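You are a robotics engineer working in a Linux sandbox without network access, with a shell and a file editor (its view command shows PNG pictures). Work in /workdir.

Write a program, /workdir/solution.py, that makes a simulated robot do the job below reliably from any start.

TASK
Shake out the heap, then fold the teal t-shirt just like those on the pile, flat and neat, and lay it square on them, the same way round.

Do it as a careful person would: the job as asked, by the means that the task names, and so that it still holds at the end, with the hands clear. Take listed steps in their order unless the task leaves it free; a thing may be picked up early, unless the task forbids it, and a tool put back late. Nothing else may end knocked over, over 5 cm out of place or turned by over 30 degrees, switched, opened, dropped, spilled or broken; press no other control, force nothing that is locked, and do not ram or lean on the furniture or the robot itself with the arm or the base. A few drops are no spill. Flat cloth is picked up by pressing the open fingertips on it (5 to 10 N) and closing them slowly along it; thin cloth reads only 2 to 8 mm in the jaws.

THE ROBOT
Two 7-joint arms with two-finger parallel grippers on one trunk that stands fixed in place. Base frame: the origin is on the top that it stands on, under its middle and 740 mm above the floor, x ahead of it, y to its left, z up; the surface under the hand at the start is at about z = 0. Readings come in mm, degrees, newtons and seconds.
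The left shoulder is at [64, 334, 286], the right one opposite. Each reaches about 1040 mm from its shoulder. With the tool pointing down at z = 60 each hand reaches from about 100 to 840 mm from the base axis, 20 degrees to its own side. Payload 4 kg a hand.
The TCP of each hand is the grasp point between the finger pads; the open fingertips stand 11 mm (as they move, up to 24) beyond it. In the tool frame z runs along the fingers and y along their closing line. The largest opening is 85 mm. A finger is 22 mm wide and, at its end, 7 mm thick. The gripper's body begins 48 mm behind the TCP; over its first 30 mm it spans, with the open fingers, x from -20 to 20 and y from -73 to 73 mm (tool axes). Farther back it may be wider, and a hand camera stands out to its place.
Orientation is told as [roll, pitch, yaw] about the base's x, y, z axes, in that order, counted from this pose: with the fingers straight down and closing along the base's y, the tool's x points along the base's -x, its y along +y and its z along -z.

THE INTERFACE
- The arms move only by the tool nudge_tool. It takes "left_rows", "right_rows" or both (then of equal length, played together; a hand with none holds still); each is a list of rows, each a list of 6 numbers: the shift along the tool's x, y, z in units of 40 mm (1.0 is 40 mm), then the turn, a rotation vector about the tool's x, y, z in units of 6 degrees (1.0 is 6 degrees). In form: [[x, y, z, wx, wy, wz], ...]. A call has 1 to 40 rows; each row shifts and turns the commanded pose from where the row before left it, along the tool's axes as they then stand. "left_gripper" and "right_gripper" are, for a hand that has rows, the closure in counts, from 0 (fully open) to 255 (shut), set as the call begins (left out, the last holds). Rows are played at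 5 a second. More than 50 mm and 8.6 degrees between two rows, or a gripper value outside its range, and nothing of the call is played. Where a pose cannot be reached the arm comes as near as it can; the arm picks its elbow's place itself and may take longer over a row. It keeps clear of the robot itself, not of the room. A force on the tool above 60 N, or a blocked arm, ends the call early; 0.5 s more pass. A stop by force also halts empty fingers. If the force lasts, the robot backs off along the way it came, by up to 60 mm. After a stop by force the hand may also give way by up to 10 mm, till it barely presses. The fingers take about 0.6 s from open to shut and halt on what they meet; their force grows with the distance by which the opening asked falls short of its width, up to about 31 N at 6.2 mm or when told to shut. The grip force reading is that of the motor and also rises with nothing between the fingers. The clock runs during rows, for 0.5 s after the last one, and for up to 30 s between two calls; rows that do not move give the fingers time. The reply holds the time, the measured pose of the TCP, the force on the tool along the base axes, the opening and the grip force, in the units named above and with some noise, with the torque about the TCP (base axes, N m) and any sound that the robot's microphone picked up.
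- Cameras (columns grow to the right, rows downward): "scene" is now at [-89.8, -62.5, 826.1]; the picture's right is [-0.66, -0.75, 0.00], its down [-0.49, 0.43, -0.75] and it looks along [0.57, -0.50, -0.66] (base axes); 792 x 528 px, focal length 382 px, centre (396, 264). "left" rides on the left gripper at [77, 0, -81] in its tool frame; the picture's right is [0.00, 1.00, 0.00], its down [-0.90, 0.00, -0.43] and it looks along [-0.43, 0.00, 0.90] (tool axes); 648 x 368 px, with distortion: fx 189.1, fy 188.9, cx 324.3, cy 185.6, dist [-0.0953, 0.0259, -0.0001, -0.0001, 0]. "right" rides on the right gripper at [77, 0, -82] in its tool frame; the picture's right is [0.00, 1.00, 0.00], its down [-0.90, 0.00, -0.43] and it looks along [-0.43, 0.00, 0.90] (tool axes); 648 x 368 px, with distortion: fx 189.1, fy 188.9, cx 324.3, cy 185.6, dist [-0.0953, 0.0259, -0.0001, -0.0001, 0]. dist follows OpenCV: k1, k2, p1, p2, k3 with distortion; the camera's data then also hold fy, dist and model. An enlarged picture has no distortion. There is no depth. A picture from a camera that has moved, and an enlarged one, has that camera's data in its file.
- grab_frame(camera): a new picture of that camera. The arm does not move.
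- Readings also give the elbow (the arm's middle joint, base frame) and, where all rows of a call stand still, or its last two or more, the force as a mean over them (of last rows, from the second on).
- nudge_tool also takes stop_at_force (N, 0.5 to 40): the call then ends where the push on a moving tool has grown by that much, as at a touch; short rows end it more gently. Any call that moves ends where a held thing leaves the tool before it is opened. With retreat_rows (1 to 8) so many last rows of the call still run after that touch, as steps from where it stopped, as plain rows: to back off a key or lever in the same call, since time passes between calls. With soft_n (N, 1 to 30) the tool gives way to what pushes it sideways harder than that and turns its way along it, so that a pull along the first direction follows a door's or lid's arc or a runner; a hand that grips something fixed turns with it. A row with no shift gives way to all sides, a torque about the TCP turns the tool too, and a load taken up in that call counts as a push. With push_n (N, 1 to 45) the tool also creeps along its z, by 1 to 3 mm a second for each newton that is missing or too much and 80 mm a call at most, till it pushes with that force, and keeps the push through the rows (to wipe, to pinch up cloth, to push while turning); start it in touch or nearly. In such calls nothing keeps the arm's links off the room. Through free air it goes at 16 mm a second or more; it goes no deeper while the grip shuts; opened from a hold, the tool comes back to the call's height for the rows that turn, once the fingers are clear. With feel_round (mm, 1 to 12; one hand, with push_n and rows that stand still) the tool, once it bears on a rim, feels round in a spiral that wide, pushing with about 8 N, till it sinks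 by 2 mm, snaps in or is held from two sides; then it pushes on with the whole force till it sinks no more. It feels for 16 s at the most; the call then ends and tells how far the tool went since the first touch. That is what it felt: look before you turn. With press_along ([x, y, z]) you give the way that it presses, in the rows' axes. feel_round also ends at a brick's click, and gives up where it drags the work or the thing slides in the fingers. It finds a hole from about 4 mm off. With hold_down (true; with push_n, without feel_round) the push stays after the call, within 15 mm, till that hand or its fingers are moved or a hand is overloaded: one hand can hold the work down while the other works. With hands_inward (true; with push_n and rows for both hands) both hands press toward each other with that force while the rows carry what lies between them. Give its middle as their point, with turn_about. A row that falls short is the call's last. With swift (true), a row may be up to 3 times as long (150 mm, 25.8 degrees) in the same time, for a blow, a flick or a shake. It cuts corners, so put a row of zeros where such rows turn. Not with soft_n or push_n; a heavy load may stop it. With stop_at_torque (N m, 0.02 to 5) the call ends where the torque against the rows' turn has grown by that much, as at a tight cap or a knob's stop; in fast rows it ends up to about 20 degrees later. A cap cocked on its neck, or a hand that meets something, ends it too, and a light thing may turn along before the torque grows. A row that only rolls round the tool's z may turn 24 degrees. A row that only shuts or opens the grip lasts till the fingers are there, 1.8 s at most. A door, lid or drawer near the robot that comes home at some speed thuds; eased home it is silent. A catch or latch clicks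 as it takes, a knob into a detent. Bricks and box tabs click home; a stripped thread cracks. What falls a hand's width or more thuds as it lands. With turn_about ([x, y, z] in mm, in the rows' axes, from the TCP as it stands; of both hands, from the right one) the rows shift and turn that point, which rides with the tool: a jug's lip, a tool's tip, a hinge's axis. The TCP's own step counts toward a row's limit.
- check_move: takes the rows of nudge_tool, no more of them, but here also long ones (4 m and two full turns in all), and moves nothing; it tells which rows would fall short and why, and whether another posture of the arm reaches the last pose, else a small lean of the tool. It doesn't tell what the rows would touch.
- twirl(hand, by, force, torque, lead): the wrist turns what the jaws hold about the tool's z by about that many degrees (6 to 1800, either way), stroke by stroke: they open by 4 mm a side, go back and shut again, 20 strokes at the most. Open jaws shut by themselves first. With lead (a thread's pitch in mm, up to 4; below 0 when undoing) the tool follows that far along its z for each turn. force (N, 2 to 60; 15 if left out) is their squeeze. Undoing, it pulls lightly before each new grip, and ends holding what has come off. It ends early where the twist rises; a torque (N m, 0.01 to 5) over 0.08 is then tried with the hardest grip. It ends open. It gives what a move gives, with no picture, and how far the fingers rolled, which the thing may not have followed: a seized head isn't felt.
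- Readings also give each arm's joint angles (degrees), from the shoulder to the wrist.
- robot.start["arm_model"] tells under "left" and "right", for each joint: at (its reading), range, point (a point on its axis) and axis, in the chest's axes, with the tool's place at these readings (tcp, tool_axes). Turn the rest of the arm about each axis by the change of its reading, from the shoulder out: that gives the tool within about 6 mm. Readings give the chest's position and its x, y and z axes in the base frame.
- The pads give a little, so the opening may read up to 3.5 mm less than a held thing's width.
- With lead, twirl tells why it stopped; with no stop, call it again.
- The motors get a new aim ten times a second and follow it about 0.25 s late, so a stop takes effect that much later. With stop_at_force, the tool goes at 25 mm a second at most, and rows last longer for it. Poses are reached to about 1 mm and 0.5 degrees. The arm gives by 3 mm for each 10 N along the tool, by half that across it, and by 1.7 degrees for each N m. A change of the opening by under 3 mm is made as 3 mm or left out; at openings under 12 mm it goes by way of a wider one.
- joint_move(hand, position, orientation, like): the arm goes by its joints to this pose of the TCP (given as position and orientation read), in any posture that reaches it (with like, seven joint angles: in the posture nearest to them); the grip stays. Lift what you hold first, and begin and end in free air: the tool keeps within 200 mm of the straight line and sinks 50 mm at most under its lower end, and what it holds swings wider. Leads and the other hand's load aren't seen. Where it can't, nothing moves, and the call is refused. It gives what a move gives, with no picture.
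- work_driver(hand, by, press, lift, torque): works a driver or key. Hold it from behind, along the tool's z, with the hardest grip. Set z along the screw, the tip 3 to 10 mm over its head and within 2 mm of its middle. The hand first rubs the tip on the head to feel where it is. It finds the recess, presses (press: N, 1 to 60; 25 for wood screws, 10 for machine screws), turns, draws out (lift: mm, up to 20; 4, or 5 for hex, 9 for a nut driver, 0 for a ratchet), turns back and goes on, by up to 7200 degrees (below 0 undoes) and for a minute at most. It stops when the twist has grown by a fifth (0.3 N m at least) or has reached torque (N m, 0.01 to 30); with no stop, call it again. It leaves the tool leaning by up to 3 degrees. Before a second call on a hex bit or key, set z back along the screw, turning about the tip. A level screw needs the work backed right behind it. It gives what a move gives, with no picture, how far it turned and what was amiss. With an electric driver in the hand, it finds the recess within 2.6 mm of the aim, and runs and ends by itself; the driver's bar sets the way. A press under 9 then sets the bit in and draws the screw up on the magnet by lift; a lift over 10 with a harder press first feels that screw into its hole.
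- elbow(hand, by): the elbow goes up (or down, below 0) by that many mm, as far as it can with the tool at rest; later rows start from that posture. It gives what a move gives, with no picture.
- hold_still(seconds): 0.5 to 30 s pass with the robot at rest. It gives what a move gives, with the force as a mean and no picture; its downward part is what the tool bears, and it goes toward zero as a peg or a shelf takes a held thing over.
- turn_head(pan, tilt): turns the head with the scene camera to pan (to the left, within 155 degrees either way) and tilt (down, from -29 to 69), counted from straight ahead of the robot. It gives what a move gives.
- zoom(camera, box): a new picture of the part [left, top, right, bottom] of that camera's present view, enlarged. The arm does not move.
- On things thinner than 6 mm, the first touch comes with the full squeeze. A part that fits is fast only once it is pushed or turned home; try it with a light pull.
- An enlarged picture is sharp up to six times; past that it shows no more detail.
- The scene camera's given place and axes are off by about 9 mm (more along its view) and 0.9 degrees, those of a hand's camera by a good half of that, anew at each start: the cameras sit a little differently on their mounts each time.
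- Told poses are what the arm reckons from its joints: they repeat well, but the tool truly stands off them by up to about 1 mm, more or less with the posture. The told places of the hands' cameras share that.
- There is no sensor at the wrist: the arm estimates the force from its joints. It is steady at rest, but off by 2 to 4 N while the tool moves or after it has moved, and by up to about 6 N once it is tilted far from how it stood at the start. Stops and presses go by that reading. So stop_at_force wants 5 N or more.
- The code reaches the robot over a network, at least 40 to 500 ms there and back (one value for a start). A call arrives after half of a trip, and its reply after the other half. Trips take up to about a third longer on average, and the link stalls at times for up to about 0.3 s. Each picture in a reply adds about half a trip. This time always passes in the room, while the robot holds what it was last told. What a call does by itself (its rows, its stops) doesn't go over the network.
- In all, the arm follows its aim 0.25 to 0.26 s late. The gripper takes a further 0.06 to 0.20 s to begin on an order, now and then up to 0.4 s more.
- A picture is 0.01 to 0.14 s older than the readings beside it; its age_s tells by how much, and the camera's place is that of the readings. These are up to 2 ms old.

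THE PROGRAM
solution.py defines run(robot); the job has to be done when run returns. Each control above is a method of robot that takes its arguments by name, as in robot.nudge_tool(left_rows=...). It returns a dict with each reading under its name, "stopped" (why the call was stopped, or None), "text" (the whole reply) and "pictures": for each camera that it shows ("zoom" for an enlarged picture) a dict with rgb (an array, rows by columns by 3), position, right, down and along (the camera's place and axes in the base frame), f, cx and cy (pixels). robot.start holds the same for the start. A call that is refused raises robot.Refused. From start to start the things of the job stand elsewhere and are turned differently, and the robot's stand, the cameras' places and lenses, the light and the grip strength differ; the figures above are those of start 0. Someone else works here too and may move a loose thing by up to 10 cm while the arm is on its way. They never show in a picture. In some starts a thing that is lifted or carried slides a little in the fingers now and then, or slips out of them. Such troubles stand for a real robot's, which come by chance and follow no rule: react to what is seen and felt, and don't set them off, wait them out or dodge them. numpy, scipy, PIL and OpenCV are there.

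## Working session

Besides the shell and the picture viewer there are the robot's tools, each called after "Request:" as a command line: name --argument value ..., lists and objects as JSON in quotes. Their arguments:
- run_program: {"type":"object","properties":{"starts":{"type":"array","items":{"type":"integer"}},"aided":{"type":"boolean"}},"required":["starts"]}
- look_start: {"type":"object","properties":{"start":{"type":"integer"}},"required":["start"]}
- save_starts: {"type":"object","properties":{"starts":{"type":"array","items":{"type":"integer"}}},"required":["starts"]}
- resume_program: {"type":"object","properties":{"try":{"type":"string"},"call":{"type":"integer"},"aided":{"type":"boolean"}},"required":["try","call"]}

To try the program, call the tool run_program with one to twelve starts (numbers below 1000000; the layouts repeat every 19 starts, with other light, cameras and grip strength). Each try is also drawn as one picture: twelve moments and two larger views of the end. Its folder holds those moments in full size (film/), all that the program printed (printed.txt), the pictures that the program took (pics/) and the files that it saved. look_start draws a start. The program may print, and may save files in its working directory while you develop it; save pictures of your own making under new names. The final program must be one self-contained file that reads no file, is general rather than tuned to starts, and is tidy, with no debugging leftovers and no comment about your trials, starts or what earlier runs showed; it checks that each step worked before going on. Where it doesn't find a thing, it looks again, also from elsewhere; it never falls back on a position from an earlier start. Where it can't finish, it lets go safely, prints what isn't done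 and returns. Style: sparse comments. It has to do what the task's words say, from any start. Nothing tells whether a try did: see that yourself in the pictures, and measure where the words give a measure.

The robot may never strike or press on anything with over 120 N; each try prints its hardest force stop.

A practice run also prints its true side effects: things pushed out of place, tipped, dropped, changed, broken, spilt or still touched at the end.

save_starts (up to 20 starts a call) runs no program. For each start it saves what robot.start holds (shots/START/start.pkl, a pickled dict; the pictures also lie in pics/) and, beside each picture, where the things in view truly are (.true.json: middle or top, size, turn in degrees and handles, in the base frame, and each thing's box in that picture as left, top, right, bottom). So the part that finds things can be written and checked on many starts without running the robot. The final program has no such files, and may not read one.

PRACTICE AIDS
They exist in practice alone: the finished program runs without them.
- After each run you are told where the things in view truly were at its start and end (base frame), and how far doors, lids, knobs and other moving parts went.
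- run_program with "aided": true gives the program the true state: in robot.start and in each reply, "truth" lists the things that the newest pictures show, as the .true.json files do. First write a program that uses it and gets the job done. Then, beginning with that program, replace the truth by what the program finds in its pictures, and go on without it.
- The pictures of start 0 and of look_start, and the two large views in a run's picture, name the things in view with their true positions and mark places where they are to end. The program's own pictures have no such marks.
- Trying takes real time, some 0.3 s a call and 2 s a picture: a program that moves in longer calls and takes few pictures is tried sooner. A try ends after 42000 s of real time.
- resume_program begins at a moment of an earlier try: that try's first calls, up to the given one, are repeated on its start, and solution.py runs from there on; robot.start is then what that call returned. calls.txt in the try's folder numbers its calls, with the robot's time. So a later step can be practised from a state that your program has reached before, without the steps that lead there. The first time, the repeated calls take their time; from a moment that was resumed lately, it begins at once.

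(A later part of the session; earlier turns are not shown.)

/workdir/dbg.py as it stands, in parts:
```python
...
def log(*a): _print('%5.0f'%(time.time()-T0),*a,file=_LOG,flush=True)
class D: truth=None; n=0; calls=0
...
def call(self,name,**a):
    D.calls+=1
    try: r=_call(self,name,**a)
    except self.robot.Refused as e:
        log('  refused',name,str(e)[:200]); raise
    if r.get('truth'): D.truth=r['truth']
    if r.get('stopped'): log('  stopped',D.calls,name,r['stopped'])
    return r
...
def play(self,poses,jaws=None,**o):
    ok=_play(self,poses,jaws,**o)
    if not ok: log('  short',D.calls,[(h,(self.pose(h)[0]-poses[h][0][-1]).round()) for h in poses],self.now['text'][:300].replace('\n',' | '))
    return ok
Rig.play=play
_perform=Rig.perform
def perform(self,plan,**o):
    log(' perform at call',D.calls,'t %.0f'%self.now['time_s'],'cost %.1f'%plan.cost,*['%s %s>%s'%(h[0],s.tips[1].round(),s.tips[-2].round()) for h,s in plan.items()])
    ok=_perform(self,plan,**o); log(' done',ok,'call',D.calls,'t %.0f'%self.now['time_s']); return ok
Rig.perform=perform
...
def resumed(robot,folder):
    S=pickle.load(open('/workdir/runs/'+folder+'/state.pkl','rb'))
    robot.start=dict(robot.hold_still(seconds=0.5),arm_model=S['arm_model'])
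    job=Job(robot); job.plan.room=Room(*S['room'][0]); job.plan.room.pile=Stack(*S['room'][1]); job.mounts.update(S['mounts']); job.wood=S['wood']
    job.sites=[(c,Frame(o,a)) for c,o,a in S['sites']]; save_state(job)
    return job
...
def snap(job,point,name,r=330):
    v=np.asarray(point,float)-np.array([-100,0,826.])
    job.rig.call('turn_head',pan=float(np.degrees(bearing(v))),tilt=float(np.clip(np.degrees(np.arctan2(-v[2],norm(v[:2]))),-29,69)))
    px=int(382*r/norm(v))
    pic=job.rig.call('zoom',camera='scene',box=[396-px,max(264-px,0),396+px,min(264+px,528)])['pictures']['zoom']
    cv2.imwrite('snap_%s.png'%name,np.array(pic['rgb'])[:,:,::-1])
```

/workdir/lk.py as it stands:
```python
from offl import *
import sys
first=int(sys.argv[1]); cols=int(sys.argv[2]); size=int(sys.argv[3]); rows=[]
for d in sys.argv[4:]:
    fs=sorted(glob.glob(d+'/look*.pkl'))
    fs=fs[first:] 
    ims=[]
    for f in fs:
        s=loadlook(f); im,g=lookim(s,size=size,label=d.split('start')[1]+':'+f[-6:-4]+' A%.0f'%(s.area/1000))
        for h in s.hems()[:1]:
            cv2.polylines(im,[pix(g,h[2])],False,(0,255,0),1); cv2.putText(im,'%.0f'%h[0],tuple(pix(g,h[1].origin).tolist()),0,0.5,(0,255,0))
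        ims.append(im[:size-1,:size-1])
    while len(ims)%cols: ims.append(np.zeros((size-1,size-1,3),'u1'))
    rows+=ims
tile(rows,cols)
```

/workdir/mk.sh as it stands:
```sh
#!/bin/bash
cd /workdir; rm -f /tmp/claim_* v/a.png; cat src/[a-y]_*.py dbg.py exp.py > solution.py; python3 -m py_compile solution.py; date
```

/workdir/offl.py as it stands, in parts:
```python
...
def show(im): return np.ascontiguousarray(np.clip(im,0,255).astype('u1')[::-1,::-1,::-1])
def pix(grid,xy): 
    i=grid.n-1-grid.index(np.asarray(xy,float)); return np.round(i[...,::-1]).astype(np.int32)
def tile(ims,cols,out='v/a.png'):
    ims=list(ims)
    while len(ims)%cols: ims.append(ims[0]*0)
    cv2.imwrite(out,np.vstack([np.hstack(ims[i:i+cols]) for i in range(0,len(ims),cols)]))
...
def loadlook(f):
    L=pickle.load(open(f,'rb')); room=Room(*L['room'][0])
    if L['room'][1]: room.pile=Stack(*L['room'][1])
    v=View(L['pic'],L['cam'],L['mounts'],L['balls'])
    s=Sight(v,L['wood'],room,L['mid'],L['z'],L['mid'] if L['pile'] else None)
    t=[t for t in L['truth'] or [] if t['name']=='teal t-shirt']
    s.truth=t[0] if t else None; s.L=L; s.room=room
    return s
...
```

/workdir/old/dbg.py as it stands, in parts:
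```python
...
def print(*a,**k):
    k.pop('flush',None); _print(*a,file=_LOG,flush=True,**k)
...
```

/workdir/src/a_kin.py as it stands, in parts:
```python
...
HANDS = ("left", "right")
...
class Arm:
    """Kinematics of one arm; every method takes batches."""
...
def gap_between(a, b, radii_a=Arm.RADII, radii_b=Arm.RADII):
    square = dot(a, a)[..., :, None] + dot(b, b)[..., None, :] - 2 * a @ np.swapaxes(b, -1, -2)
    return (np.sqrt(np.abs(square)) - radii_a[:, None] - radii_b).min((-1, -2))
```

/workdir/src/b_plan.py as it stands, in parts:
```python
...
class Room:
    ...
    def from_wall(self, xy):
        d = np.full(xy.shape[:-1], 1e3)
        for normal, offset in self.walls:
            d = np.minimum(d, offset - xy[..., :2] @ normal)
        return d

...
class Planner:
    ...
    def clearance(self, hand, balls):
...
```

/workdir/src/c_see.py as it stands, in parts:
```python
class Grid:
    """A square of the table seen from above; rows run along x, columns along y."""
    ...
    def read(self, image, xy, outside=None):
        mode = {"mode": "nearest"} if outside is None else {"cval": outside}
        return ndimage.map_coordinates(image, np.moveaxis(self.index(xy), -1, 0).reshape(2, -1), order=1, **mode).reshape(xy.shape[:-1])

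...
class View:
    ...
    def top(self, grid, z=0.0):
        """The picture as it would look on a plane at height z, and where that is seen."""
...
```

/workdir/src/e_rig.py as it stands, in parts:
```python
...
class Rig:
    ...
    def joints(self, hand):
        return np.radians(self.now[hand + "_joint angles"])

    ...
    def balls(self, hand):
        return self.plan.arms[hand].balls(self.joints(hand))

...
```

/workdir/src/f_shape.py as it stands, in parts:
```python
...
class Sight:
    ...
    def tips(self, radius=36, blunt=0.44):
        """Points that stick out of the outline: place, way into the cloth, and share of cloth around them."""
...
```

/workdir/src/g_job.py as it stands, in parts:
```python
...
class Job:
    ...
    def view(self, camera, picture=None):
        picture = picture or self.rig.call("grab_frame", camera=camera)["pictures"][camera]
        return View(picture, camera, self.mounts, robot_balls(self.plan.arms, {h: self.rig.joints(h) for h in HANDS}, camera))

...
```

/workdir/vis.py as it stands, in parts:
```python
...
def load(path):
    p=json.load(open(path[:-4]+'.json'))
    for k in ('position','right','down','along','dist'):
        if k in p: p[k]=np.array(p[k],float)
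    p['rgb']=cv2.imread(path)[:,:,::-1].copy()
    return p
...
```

View /workdir/v/a.png

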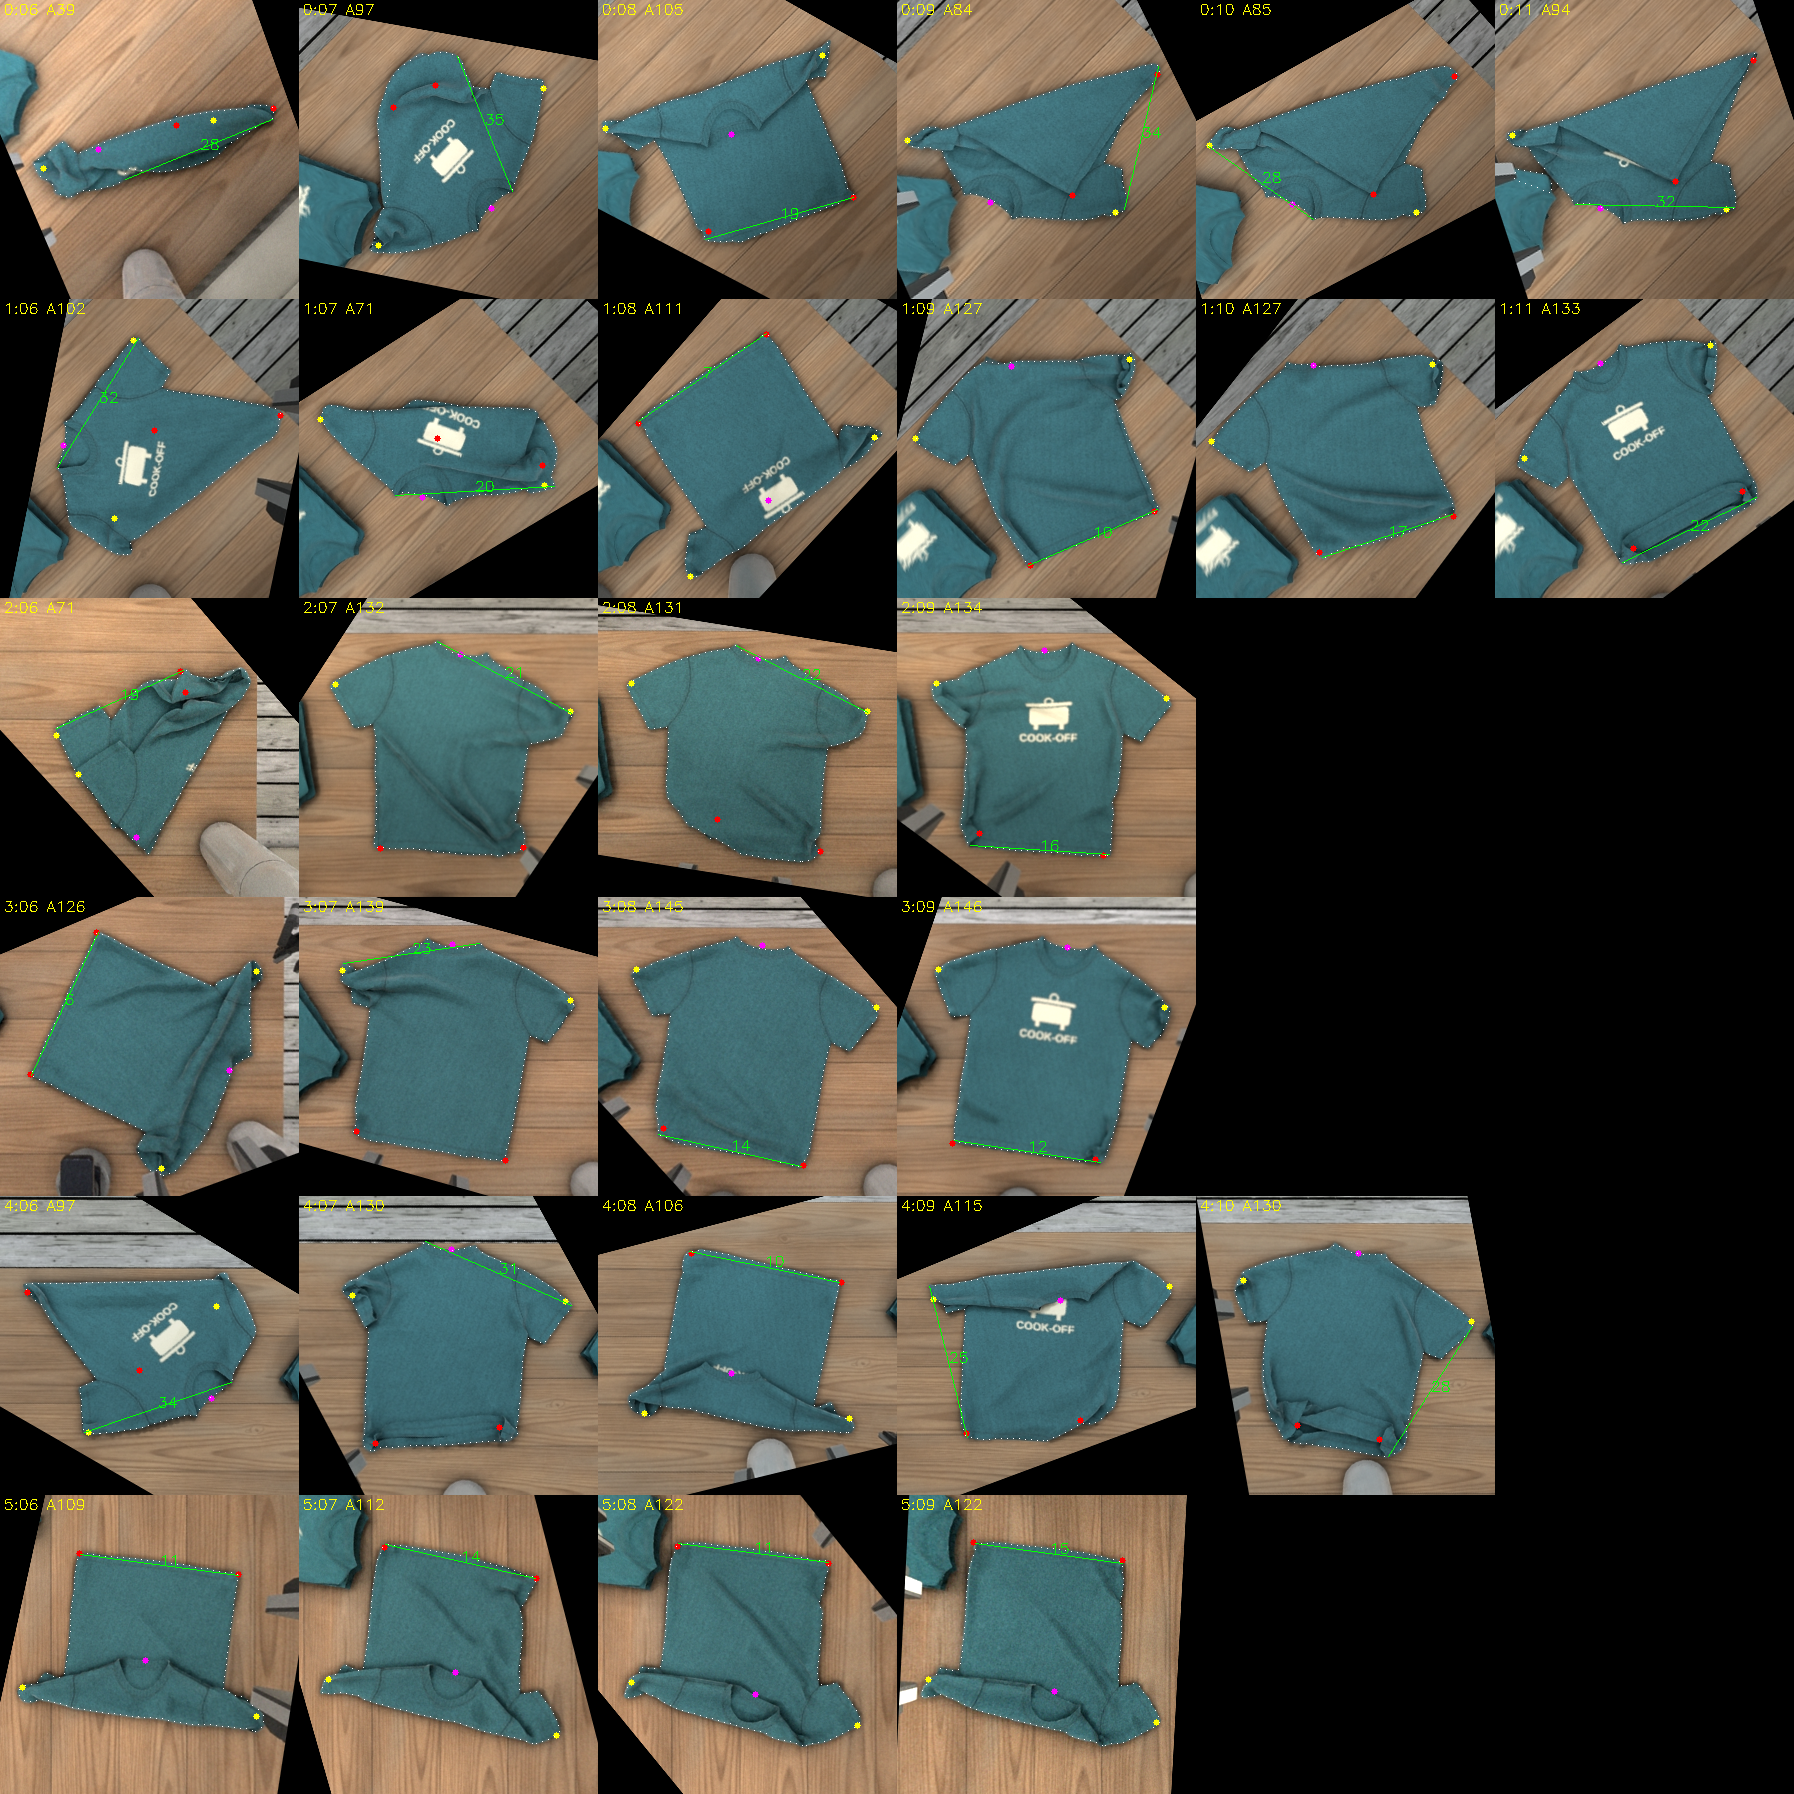

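```bash
cd /workdir && python3 lk.py 4 7 270 runs/028_start{7,8,10,12,14,15}; for i in 5 10 12 0; do echo == $i; grep -E "jaws|perform|done" runs/028_start$i/log.txt | cut -c7-120 | tail -12; done
```

```text
== 5
 perform at call 78 t 188 cost 1.1 r [-313.   42.   -1.]>[-204.   80.    8.] l [-576.  160.   -1.]>[-472.  187.   
  jaws 0 [36.0, 36.4] > [2.0, 3.6] Fz [7.0, 5.6] [2.7, 4.6]
  jaws 30 [2.0, 3.2] > [30.0, 30.0] Fz [-0.9, 0.9] [-0.5, 1.2]
 done True call 86 t 216
 perform at call 90 t 222 cost 1.5 r [-201.   76.   -1.]>[-200.   79.    8.] l [-472.  198.   -1.]>[-476.  189.   
  jaws 0 [36.0, 36.4] > [3.2, 3.2] Fz [6.1, 3.4] [4.5, 3.7]
  jaws 30 [2.9, 3.2] > [30.0, 30.4] Fz [0.6, 0.5] [-1.1, 0.2]
 done True call 98 t 259
 perform at call 102 t 265 cost 1.1 l [-534. -251.   -1.]>[-482.  191.    8.] r [-230. -189.   -1.]>[-194.   77.  
  jaws 0 [36.4, 36.4] > [0.0, 3.2] Fz [5.5, 9.4] [2.5, 4.8]
  jaws 36 [0.0, 3.2] > [36.4, 36.4] Fz [2.5, 4.8] [2.9, 3.9]
 done False call 113 t 290
== 10
 perform at call 59 t 137 cost 0.8 l [ 422. -262.   -1.]>[ 709. -150.    8.] r [ 703. -155.   -1.]>[ 495. -361.   
  jaws 0 [36.0, 36.9] > [0.0, 2.4] Fz [9.9, 3.7] [5.2, 3.0]
  jaws 36 [0.0, 2.4] > [36.9, 36.4] Fz [5.2, 3.0] [5.9, 1.2]
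 done False call 68 t 166
 perform at call 74 t 177 cost 0.2 l [411. 174.  -1.]>[ 662. -161.    8.] r [246. -59.  -1.]>[ 410. -297.    8.]
  jaws 0 [36.4, 36.9] > [6.8, 3.2] Fz [9.5, 2.7] [8.2, 2.2]
  jaws 30 [3.2, 3.2] > [30.4, 30.0] Fz [0.3, 0.4] [1.4, 0.1]
 done True call 86 t 218
 perform at call 92 t 226 cost 0.4 r [ 412. -307.   -1.]>[ 377. -345.    8.] l [ 668. -176.   -1.]>[ 151. -165.   
  jaws 0 [36.9, 36.9] > [2.8, 2.4] Fz [9.1, 11.0] [7.1, 6.3]
  jaws 30 [2.8, 2.4] > [29.6, 30.4] Fz [-2.2, 1.1] [-2.1, 0.3]
 done True call 102 t 265
== 12
 perform at call 57 t 138 cost 0.9 r [445. 342.  -1.]>[466. 561.   8.] l [203. 510.  -1.]>[179. 495.   8.]
  jaws 0 [36.4, 36.8] > [0.0, 4.1] Fz [7.4, 8.1] [3.5, 6.5]
  jaws 36 [0.0, 4.1] > [36.0, 36.4] Fz [3.5, 6.5] [3.8, 2.5]
 done False call 66 t 161
 perform at call 72 t 172 cost 1.1 r [454. 346.  -1.]>[468. 561.   8.] l [202. 506.  -1.]>[177. 494.   8.]
  jaws 0 [36.0, 36.8] > [0.0, 4.1] Fz [7.4, 11.4] [4.2, 5.4]
  jaws 36 [0.0, 4.1] > [36.4, 36.4] Fz [4.2, 5.4] [4.9, 1.3]
 done False call 81 t 198
 perform at call 87 t 207 cost 1.1 r [462. 355.  -1.]>[489. -25.   8.] l [198. 502.  -1.]>[191.  20.   8.]
  jaws 0 [36.0, 36.4] > [0.0, 4.1] Fz [5.7, 5.4] [3.6, 1.3]
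  jaws 36 [0.0, 4.1] > [36.0, 36.0] Fz [3.6, 1.3] [4.0, 0.6]
 done False call 96 t 234
== 0
 perform at call 85 t 183 cost 0.2 r [ 448. -552.    0.]>[ 744. -521.   15.] l [586. -76.   0.]>[606. -46.  15.]
  jaws 0 [45.6, 44.9] > [3.1, 4.1] Fz [3.4, 2.5] [6.3, 3.6]
  jaws 30 [3.1, 4.1] > [29.9, 29.9] Fz [1.6, -0.1] [0.9, 0.1]
 done True call 94 t 211
 perform at call 97 t 214 cost 0.2 r [ 747. -527.    0.]>[ 733. -486.   15.] l [ 511. -159.    0.]>[594. -73.  15.
  jaws 0 [45.2, 46.2] > [2.7, 0.0] Fz [6.2, 18.7] [4.2, 3.8]
  jaws 45 [2.7, 0.0] > [44.9, 44.9] Fz [4.2, 3.8] [0.9, 1.2]
 done False call 106 t 240
 perform at call 110 t 246 cost 0.2 r [ 747. -533.    0.]>[ 745. -517.   15.] l [613. -60.   0.]>[603. -46.  15.]
  jaws 0 [44.9, 45.2] > [3.7, 3.1] Fz [8.0, 0.8] [4.3, 2.0]
  jaws 30 [3.1, 3.1] > [30.3, 29.9] Fz [2.3, 0.2] [1.4, -0.4]
 done True call 120 t 276
```

View /workdir/v/a.png

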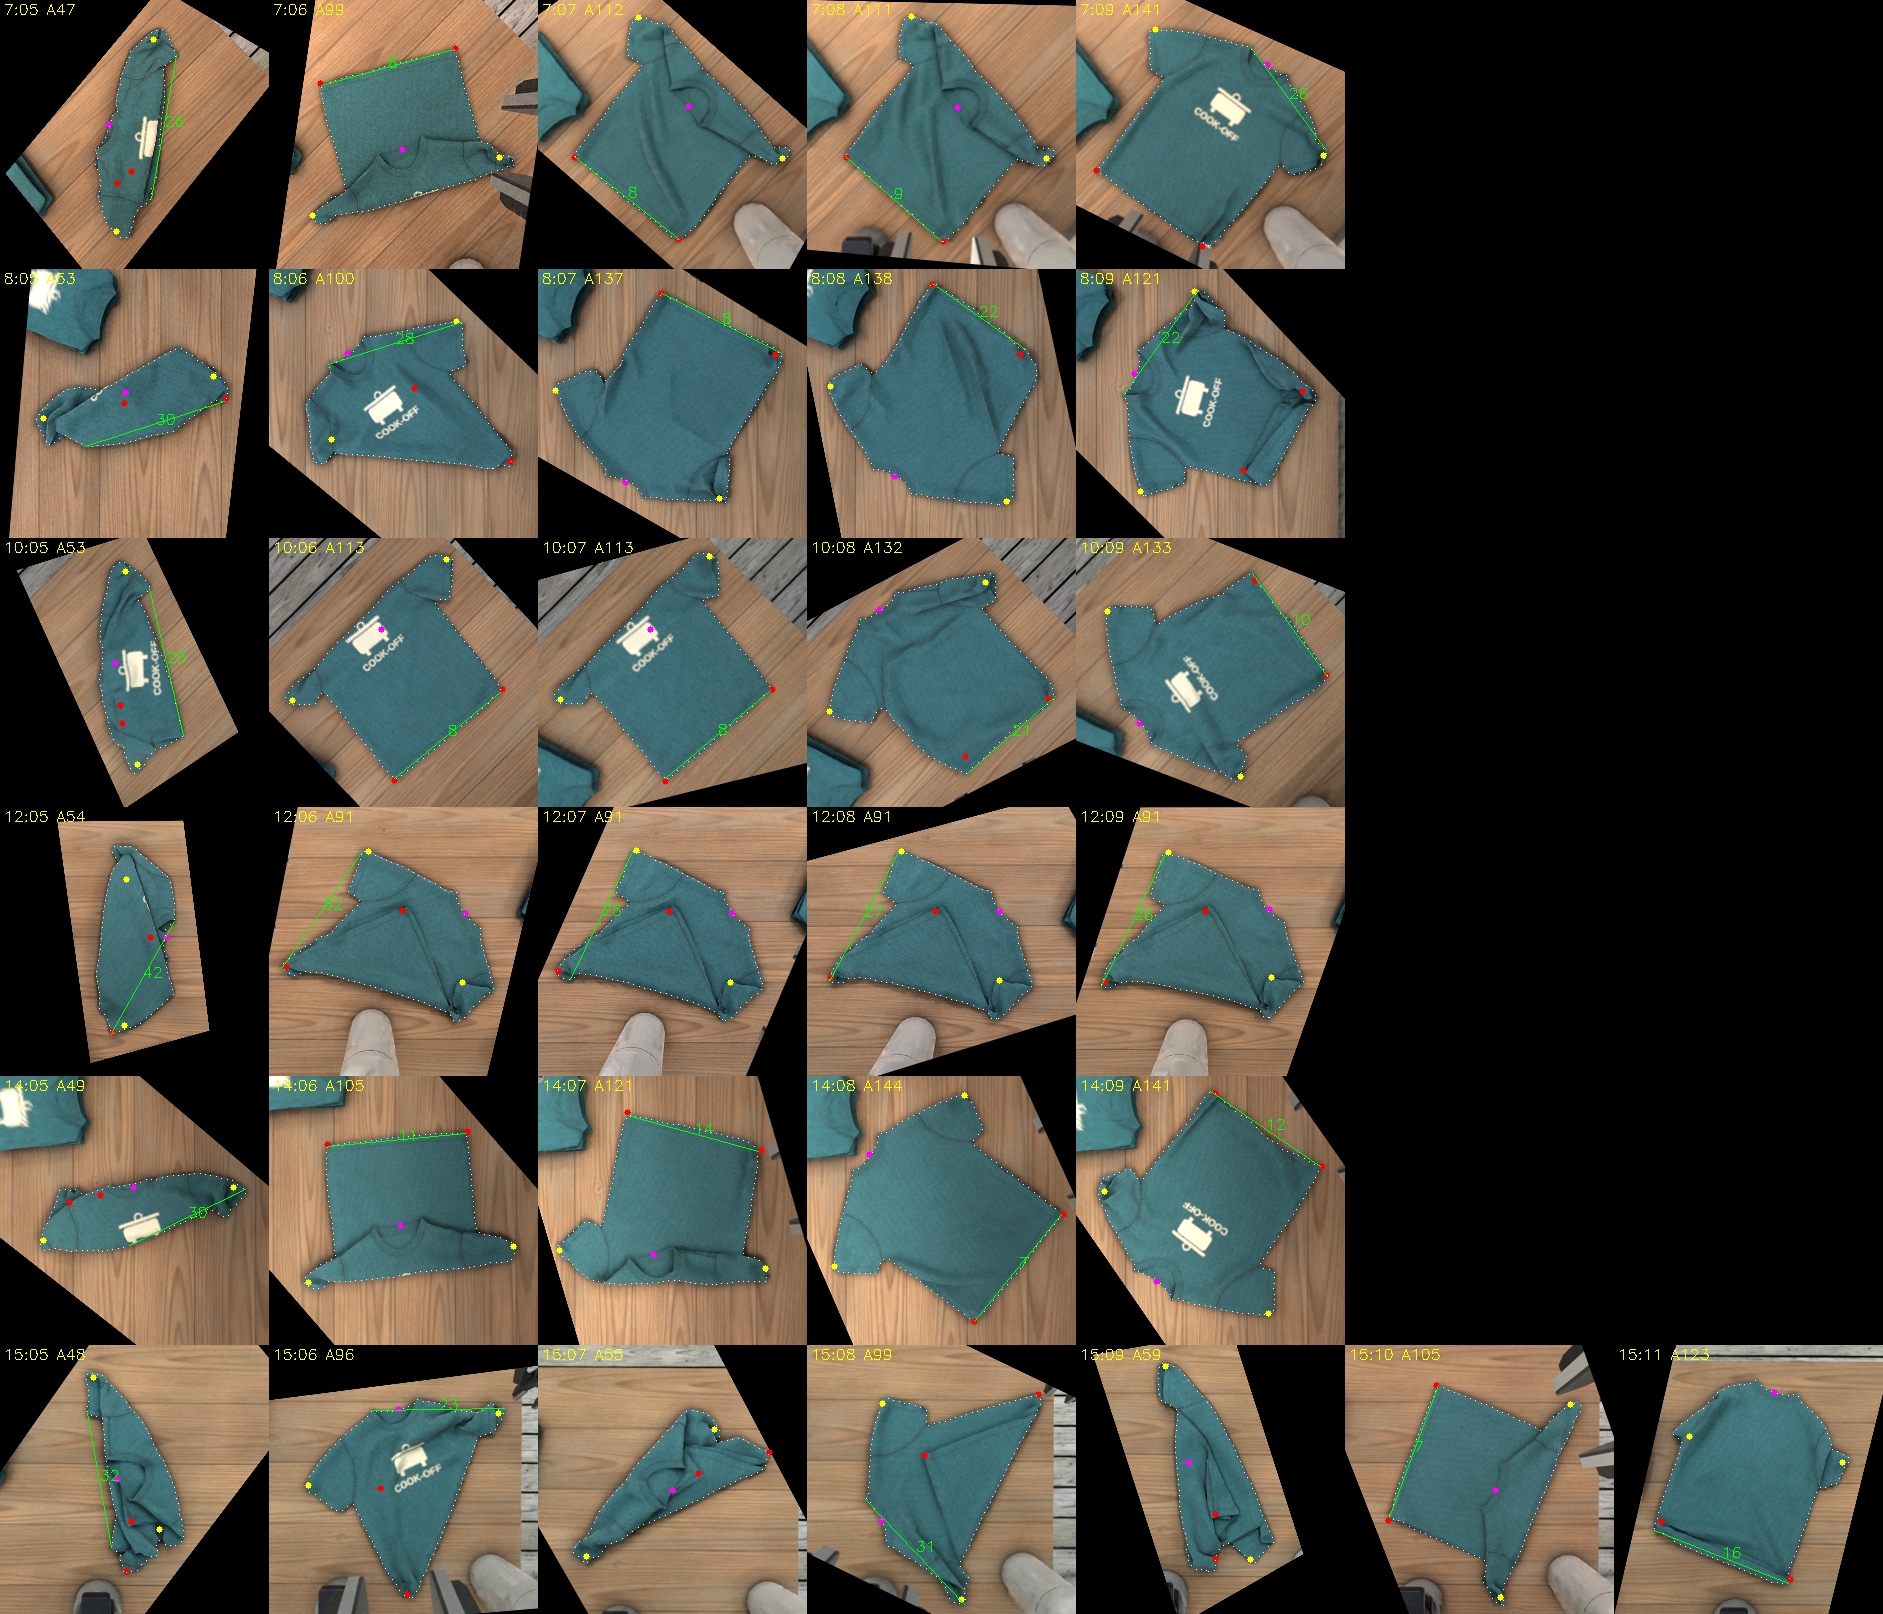

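```bash
cd /workdir && cat > t1.py <<'EOF'
from offl import *
ims=[]
for f,k in (('028_start12/look06',2),('028_start12/look06',3),('028_start10/look06',0),('028_start14/look08',0),('028_start14/look08',2),('028_start3/look08',1),('028_start3/look08',3),('028_start5/look08',2)):
    s=loadlook('runs/'+f+'.pkl'); c=np.array(s.truth['own_corners'][k][:2])
    g=Grid(c,60,0.3); rgb,_=s.view.top(g,s.z); im=show(rgb*1.4)
    for p in pix(g,s.outline): cv2.circle(im,tuple(p.tolist()),1,(255,255,255),-1)
    cv2.circle(im,tuple(pix(g,c).tolist()),3,(0,0,255),-1); ims.append(im)
tile(ims,4)
EOF
python3 t1.py; grep -E "stopped|short|perform" runs/028_start0/log.txt | head -12 | cut -c1-420
```

```text
   95  perform at call 30 t 52 cost 0.2 r [ 541. -355.    0.]>[607. -66.  15.]
  313  perform at call 40 t 76 cost 0.3 r [ 381. -447.    0.]>[ 729. -497.   15.] l [606. -57.   0.]>[601. -68.  15.]
  467   stopped 48 nudge_tool stopped in row 23 (right hand): the arm was blocked; the commanded pose is now the measured one
  467   short 48 [('right', array([-364., -110.,  289.])), ('left', array([-370., -106.,  286.]))] time_s: 99.2 | left_position: [227.9, -175.5, 325.4] | left_orientation: [-9.2, 9.0, 105.9] | left_contact_force: [3.8, -1.7, -3.2] | left_wrist_torque: [0.06, 0.24, -0.06] | left_opening: 2.4 | left_finger_force: 30.2 | left_joint angles: [87.6, 24.5, 16.9, 73.7, 2.1, 73.5, 0.3] | left_elbow: [72.8, 153.9, 668.0] | 
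  479   stopped 49 nudge_tool stopped in row 2 (right hand): the arm was blocked; the commanded pose is now the measured one
  479   short 49 [('right', array([-350., -106.,  279.])), ('left', array([-356., -103.,  275.]))] time_s: 100.2 | left_position: [242.5, -172.4, 314.3] | left_orientation: [-8.7, 8.9, 106.3] | left_contact_force: [3.3, -0.8, -0.7] | left_wrist_torque: [-0.2, 0.31, -0.07] | left_opening: 2.4 | left_finger_force: 31.0 | left_joint angles: [85.2, 24.9, 16.3, 75.1, 1.7, 71.6, 1.7] | left_elbow: [80.9, 152.0, 667.0]
  491   stopped 50 nudge_tool stopped in row 2 (right hand): the arm was blocked; the commanded pose is now the measured one
  491   short 50 [('right', array([-342., -104.,  276.])), ('left', array([-347., -100.,  266.]))] time_s: 101.0 | left_position: [251.0, -169.6, 305.3] | left_orientation: [-8.4, 8.8, 106.0] | left_contact_force: [3.8, -1.4, -3.1] | left_wrist_torque: [-0.01, 0.27, -0.12] | left_opening: 2.4 | left_finger_force: 30.4 | left_joint angles: [83.5, 25.0, 15.4, 76.4, 1.4, 70.0, 3.0] | left_elbow: [86.1, 152.0, 666.1
  525  perform at call 59 t 114 cost 1.7 r [ 357. -393.   -1.]>[ 631. -122.    8.] l [ 277. -125.   -1.]>[ 351. -117.    8.]
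  849  perform at call 73 t 154 cost 0.2 r [ 674. -425.    0.]>[ 736. -496.   15.] l [ 353. -104.    0.]>[598. -65.  15.]
  870   short 77 [('right', array([ 0., -0.,  0.])), ('left', array([ 1., -1., 16.]))] time_s: 164.0 | left_position: [353.5, -105.8, 40.5] | left_orientation: [-1.2, 2.6, -151.0] | left_contact_force: [-2.7, 5.8, 30.3] | left_wrist_torque: [0.95, 0.43, 0.21] | left_opening: 47.9 | left_finger_force: 8.1 | left_joint angles: [61.6, 47.2, 7.1, 88.0, -3.5, 46.1, -83.3] | left_elbow: [211.8, 61.1, 570.9
 1047   short 81 [('right', array([-0.,  1., -0.])), ('left', array([ -1.,   1., -17.]))] time_s: 177.6 | left_position: [597.6, -64.2, 122.1] | left_orientation: [1.8, -1.5, 105.9] | left_contact_force: [2.9, -0.4, -1.1] | left_wrist_torque: [0.11, 0.21, 0.29] | left_opening: 29.6 | left_finger_force: 0.0 | left_joint angles: [32.4, 62.2, -12.5, 38.4, 10.5, 82.4, 34.0] | left_elbow: [376.9, 135.8, 484.
```

View /workdir/v/a.png

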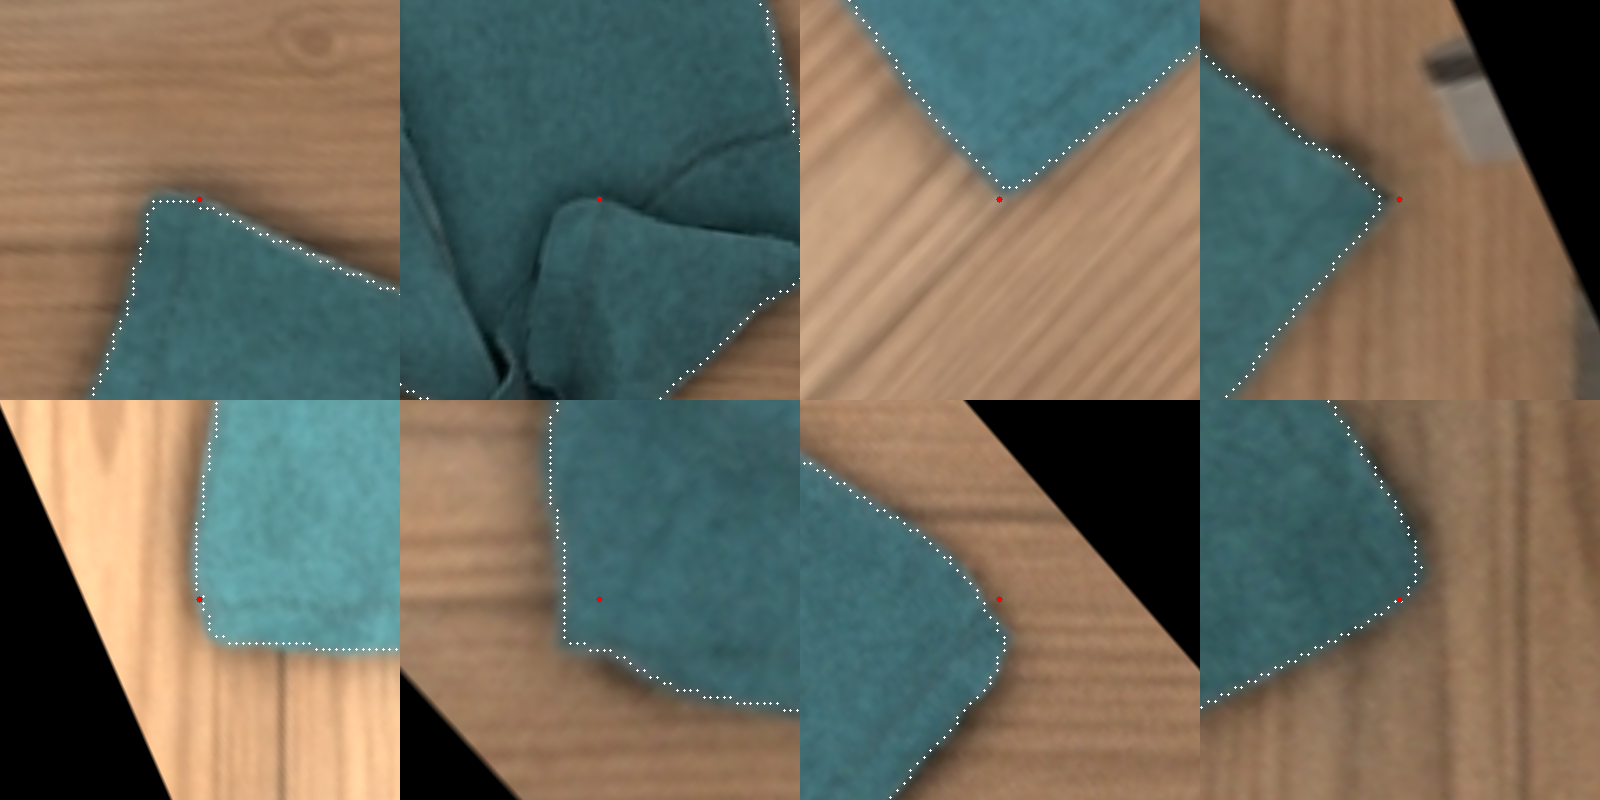

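View /workdir/runs/028_start0/film.png

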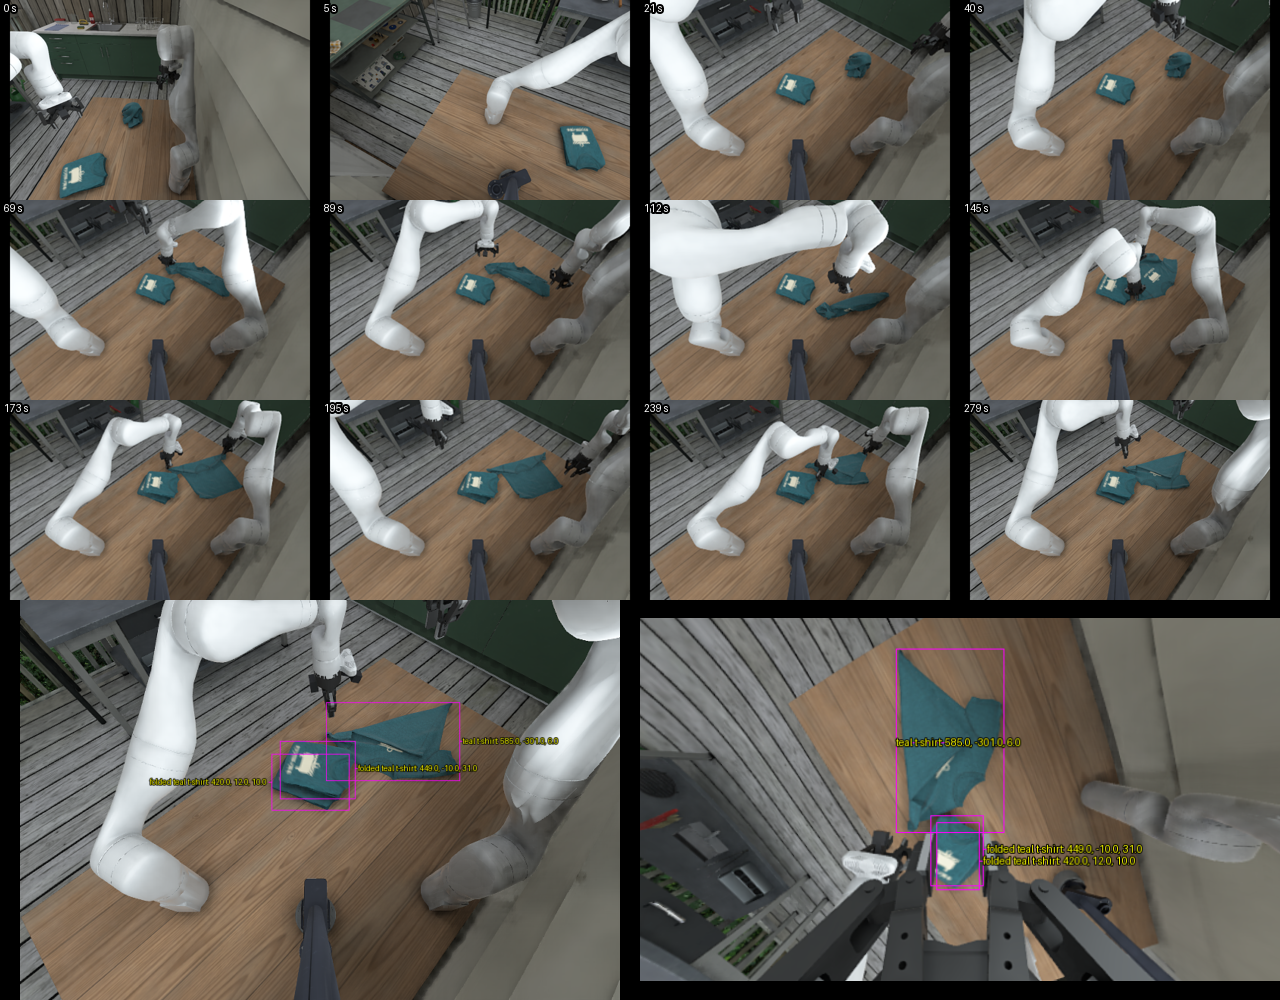

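```bash
cd /workdir && python3 - <<'EOF'
s=open('dbg.py').read()
s=s.replace("self.now['text'][:300].replace('\\n',' | '))","[(h,self.now[h+'_position'],self.now[h+'_joint angles'],self.now[h+'_contact_force'],'free %.0f'%self.plan.clearance(h,self.balls(h))) for h in poses],'gap %.0f'%gap_between(self.balls('left'),self.balls('right')))")
s=s.replace("""'%s %s>%s'%(h[0],s.tips[1].round(),s.tips[-2].round())""","""'%s %s>%s a%s'%(h[0],s.tips[1].round(),s.tips[-2].round(),np.degrees(s.angles[1]-(s.keys[1].yaw,0,0)).round())""")
s=s.replace("    ok=_perform(self,plan,**o); log(' done'","    pickle.dump({h:dict(tips=s.tips,angles=s.angles,way=s.way) for h,s in plan.items()},open('plan%03d.pkl'%D.calls,'wb'))\n    ok=_perform(self,plan,**o); log(' done'")
open('dbg.py','w').write(s)
EOF
cat > exp.py <<'EOF'
@guarded
def run(robot):
    r=robot.start
    log(r['text'])
    job=resumed(robot,'028_start0'); rig=job.rig
    for h in HANDS:
        b=rig.balls(h); log(h,np.degrees(rig.joints(h)),job.plan.clearance(h,b),job.plan.room.from_wall(b)-Arm.RADII,b[:,2])
    log(gap_between(rig.balls('left'),rig.balls('right')),job.plan.room.walls)
    snap(job,(250,-520,420),'a',500)
    for h in HANDS: cv2.imwrite('snap_%s.png'%h,np.array(rig.call('grab_frame',camera=h)['pictures'][h]['rgb'])[:,:,::-1])
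EOF
./mk.sh
```

```text
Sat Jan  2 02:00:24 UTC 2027
```

Request:
resume_program --try "028_start0" --call 48 --aided true

```text
start 0: the program ran to its end; ended at 102 s after 5 calls; force stops 0; side effects: team tee is still touched; picture: runs/029_start0/film.png
truly, at the start (base frame, mm): teal t-shirt middle [622.0, -431.0, 32.0], its own corners (two of the hem, then the upper outer ends) [[693.0, -396.0, 1.0], [629.0, -431.0, 1.0], [540.0, -356.0, 1.0], [701.0, -481.0, 1.0]], the middle of its top edge [535.0, -439.0, 5.0], 20% lying open; folded teal t-shirt middle [420.0, 12.0, 31.0], turned 159.0 degrees; folded teal t-shirt middle [419.0, 2.0, 10.0], turned 157.0 degrees
truly, at the end (base frame, mm): teal t-shirt middle [296.0, -391.0, 203.0], its own corners (two of the hem, then the upper outer ends) [[365.0, -606.0, 303.0], [334.0, -430.0, 147.0], [230.0, -177.0, 303.0], [344.0, -491.0, 1.0]], the middle of its top edge [267.0, -261.0, 89.0], 16% lying open; folded teal t-shirt middle [420.0, 12.0, 31.0], turned 159.0 degrees; folded teal t-shirt middle [419.0, 2.0, 10.0], turned 157.0 degrees
```

```bash
cd /workdir && cut -c1-400 runs/029_start0/log.txt; cp runs/029_start0/snap_a.png v/a.png
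```

```text
  198 time_s: 99.2
left_position: [227.9, -175.7, 325.6]
left_orientation: [-9.2, 9.0, 105.9]
left_contact_force: [3.8, -1.7, -3.2]
left_wrist_torque: [0.06, 0.24, -0.06]
left_opening: 2.4
left_finger_force: 30.4
left_joint angles: [87.6, 24.5, 16.9, 73.7, 2.1, 73.5, 0.3]
left_elbow: [73.0, 154.1, 667.9]
right_position: [362.9, -605.4, 328.8]
right_orientation: [0.4, 0.1, -79.7]
right_contact_force: [0.2, -2.5, 2.2]
right_wrist_torque: [0.56, 0.1, 0.08]
right_opening: 3.7
right_finger_force: 21.8
right_joint angles: [-54.8, 14.5, -15.8, 86.2, 3.6, 79.6, 139.1]
right_elbow: [115.1, -417.8, 694.0]
left joints allow a turn about the tool's z of: [190.0, -200.0]
right joints allow a turn about the tool's z of: [330.0, -40.0]
the right upper arm leant on something, up to 31 N
chest position: [0.3, 0.1, 285.6]
chest axes: [[1.0, 0.0, -0.0004], [0.0, 1.0, -0.0001], [0.0004, 0.0001, 1.0]]
head pan, tilt: [0.1, 62.0]
stops so far: 1
stopped in row 23 (right hand): the arm was blocked; the commanded pose is now the measured one
  205 left [87.6 24.3 16.8 73.4  2.1 73.7  0.5] 111.4921735365649 [474.4 449.9 415.3 374.7 346.1 295.5 236.2 258.9 262.8 249.4 272.4 234.2 277.8 256.3 329.6 299.1] [400.4 496.1 591.8 668.4 655.2 642.1 630.8 553.3 490.  494.  431.5 423.5 431.3 383.1 396.2 353.6]
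  205 right [-54.7  14.5 -15.9  86.2   3.6  79.8 139.1] -12.758479216950917 [ 28.6  29.2  19.8  -0.8  35.6  49.9  46.2  64.7  65.2 109.4  71.6 156.  114.8 124.5  55.3  94.1] [408.  509.9 611.9 693.5 674.3 655.  638.6 559.1 494.1 489.3 434.1 417.5 417.2 391.3 390.8 354.1]
  205 96.96336 [(array([-0.7, -0.7]), np.float64(285.0))]
```

View /workdir/v/a.png

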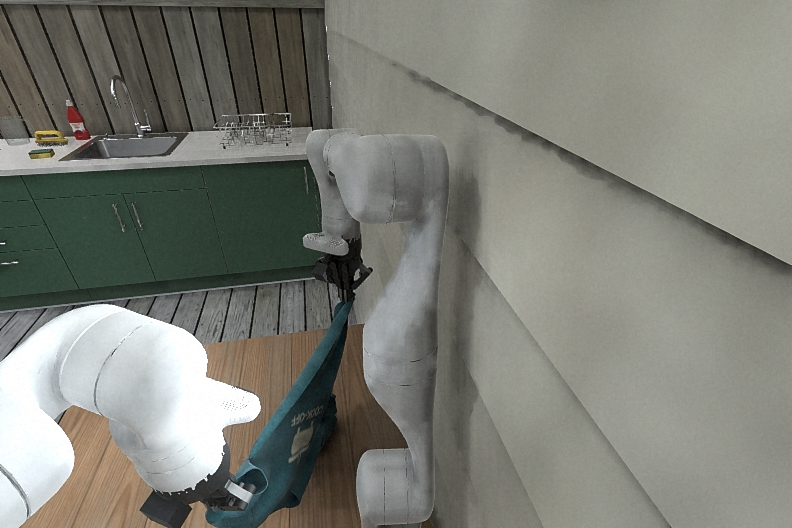

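```bash
cd /workdir && sed -n 1,78p runs/008_start12/solution.py | grep -n -A22 "def move\|def rec" | head -70; python3 - <<'EOF'
import pickle
L=pickle.load(open('/workdir/runs/008_start12/log.pkl','rb')); print(len(L)); print(L[3])
EOF
```

```text
25:    def move(s,step=40,turn=8,n=None,grip=None,hold=0,**kw):
26-        goals={h:kw.pop(h) for h in ('left','right') if h in kw}
27-        paths={}
28-        for h,g in goals.items():
29-            if not isinstance(g,list): g=[g]
30-            cur=(s.pos(h),s.rot(h)); path=[cur]
31-            for w in g:
32-                p,R=w if isinstance(w,tuple) else (w,None)
33-                path.append((np.array(p,float) if p is not None else path[-1][0],path[-1][1] if R is None else R))
34-            paths[h]=path
35-        rows={h:[] for h in paths}
36-        for k in range(len(next(iter(paths.values())))-1):
37-            m=n or 1
38-            if not n:
39-              for h,P in paths.items():
40-                m=max(m,int(np.ceil(np.linalg.norm(P[k+1][0]-P[k][0])/step)),int(np.ceil(np.degrees(Rot.from_matrix(P[k][1].T@P[k+1][1]).magnitude())/turn)))
41-            for h,P in paths.items():
42-                w=Rot.from_matrix(P[k][1].T@P[k+1][1]).as_rotvec()/m; d=(P[k+1][0]-P[k][0])/m; R=P[k][1]
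43-                for i in range(m):
44-                    rows[h].append(list(R.T@d/40)+list(np.degrees(w)/6)); R=R@Rot.from_rotvec(w).as_matrix()
45-        for h in rows: rows[h]+=[[0.]*6]*hold
46-        N=len(next(iter(rows.values())))
47-        for i in range(0,N,40):
--
76:    def rec(kind,arg=None): log.append((kind,arg,{k:v for k,v in b.r.items() if k not in('pictures','arm_model','truth')}))
77-    rec('start')
78-    for h,sg in (('left',1),('right',-1)):
25
('rows', {'left': (array([411.86100496, 384.31282656, 209.09879187]), array([[ 0.91774274, -0.2543111 ,  0.30508052],
       [-0.35093784, -0.87891257,  0.32304074],
       [ 0.18598626, -0.40353259, -0.89586303]])), 'right': (array([ 499.87349599, -295.10950799,  190.00121362]), array([[ 0.94011134, -0.03415233, -0.33915229],
       [-0.15794082, -0.92536024, -0.34462026],
       [-0.30206846,  0.37754741, -0.87533571]]))}, {'stopped': None, 'text': "time_s: 17.8\nleft_position: [411.2, 384.5, 209.7]\nleft_orientation: [-24.3, 10.7, 159.0]\nleft_contact_force: [-1.1, -3.0, -2.2]\nleft_wrist_torque: [0.86, -0.37, 0.08]\nleft_opening: 85.3\nleft_finger_force: 0.1\nleft_joint angles: [5.4, 4.9, -4.7, 129.1, 38.6, 37.3, -20.8]\nleft_elbow: [94.8, 332.0, 705.0]\nright_position: [499.7, -294.2, 190.1]\nright_orientation: [23.4, -17.4, 170.4]\nright_contact_force: [0.0, 0.6, 1.1]\nright_wrist_torque: [0.08, -0.13, 0.14]\nright_opening: 85.3\nright_finger_force: 0.1\nright_joint angles: [14.0, 41.8, -1.0, 74.3, 15.0, 89.3, -24.5]\nright_elbow: [332.9, -266.9, 600.0]\nleft joints allow a turn about the tool's z of: [200.0, -150.0]\nright joints allow a turn about the tool's z of: [210.0, -230.0]\nchest position: [0.0, 0.0, 285.7]\nchest axes: [[1.0, 0.0001, 0.0], [-0.0001, 1.0, 0.0], [0.0, 0.0, 1.0]]\nhead pan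, tilt: [-34.5, 54.1]", 'time_s': 17.8, 'left_position': [411.2, 384.5, 209.7], 'left_orientation': [-24.3, 10.7, 159.0], 'left_contact_force': [-1.1, -3.0, -2.2], 'left_wrist_torque': [0.86, -0.37, 0.08], 'left_opening': 85.3, 'left_finger_force': 0.1, 'left_joint angles': [5.4, 4.9, -4.7, 129.1, 38.6, 37.3, -20.8], 'left_elbow': [94.8, 332.0, 705.0], 'right_position': [499.7, -294.2, 190.1], 'right_orientation': [23.4, -17.4, 170.4], 'right_contact_force': [0.0, 0.6, 1.1], 'right_wrist_torque': [0.08, -0.13, 0.14], 'right_opening': 85.3, 'right_finger_force': 0.1, 'right_joint angles': [14.0, 41.8, -1.0, 74.3, 15.0, 89.3, -24.5], 'right_elbow': [332.9, -266.9, 600.0], "left joints allow a turn about the tool's z of": [200.0, -150.0], "right joints allow a turn about the tool's z of": [210.0, -230.0], 'chest position': [0.0, 0.0, 285.7], 'chest axes': [[1.0, 0.0001, 0.0], [-0.0001, 1.0, 0.0], [0.0, 0.0, 1.0]], 'head pan, tilt': [-34.5, 54.1]})
```

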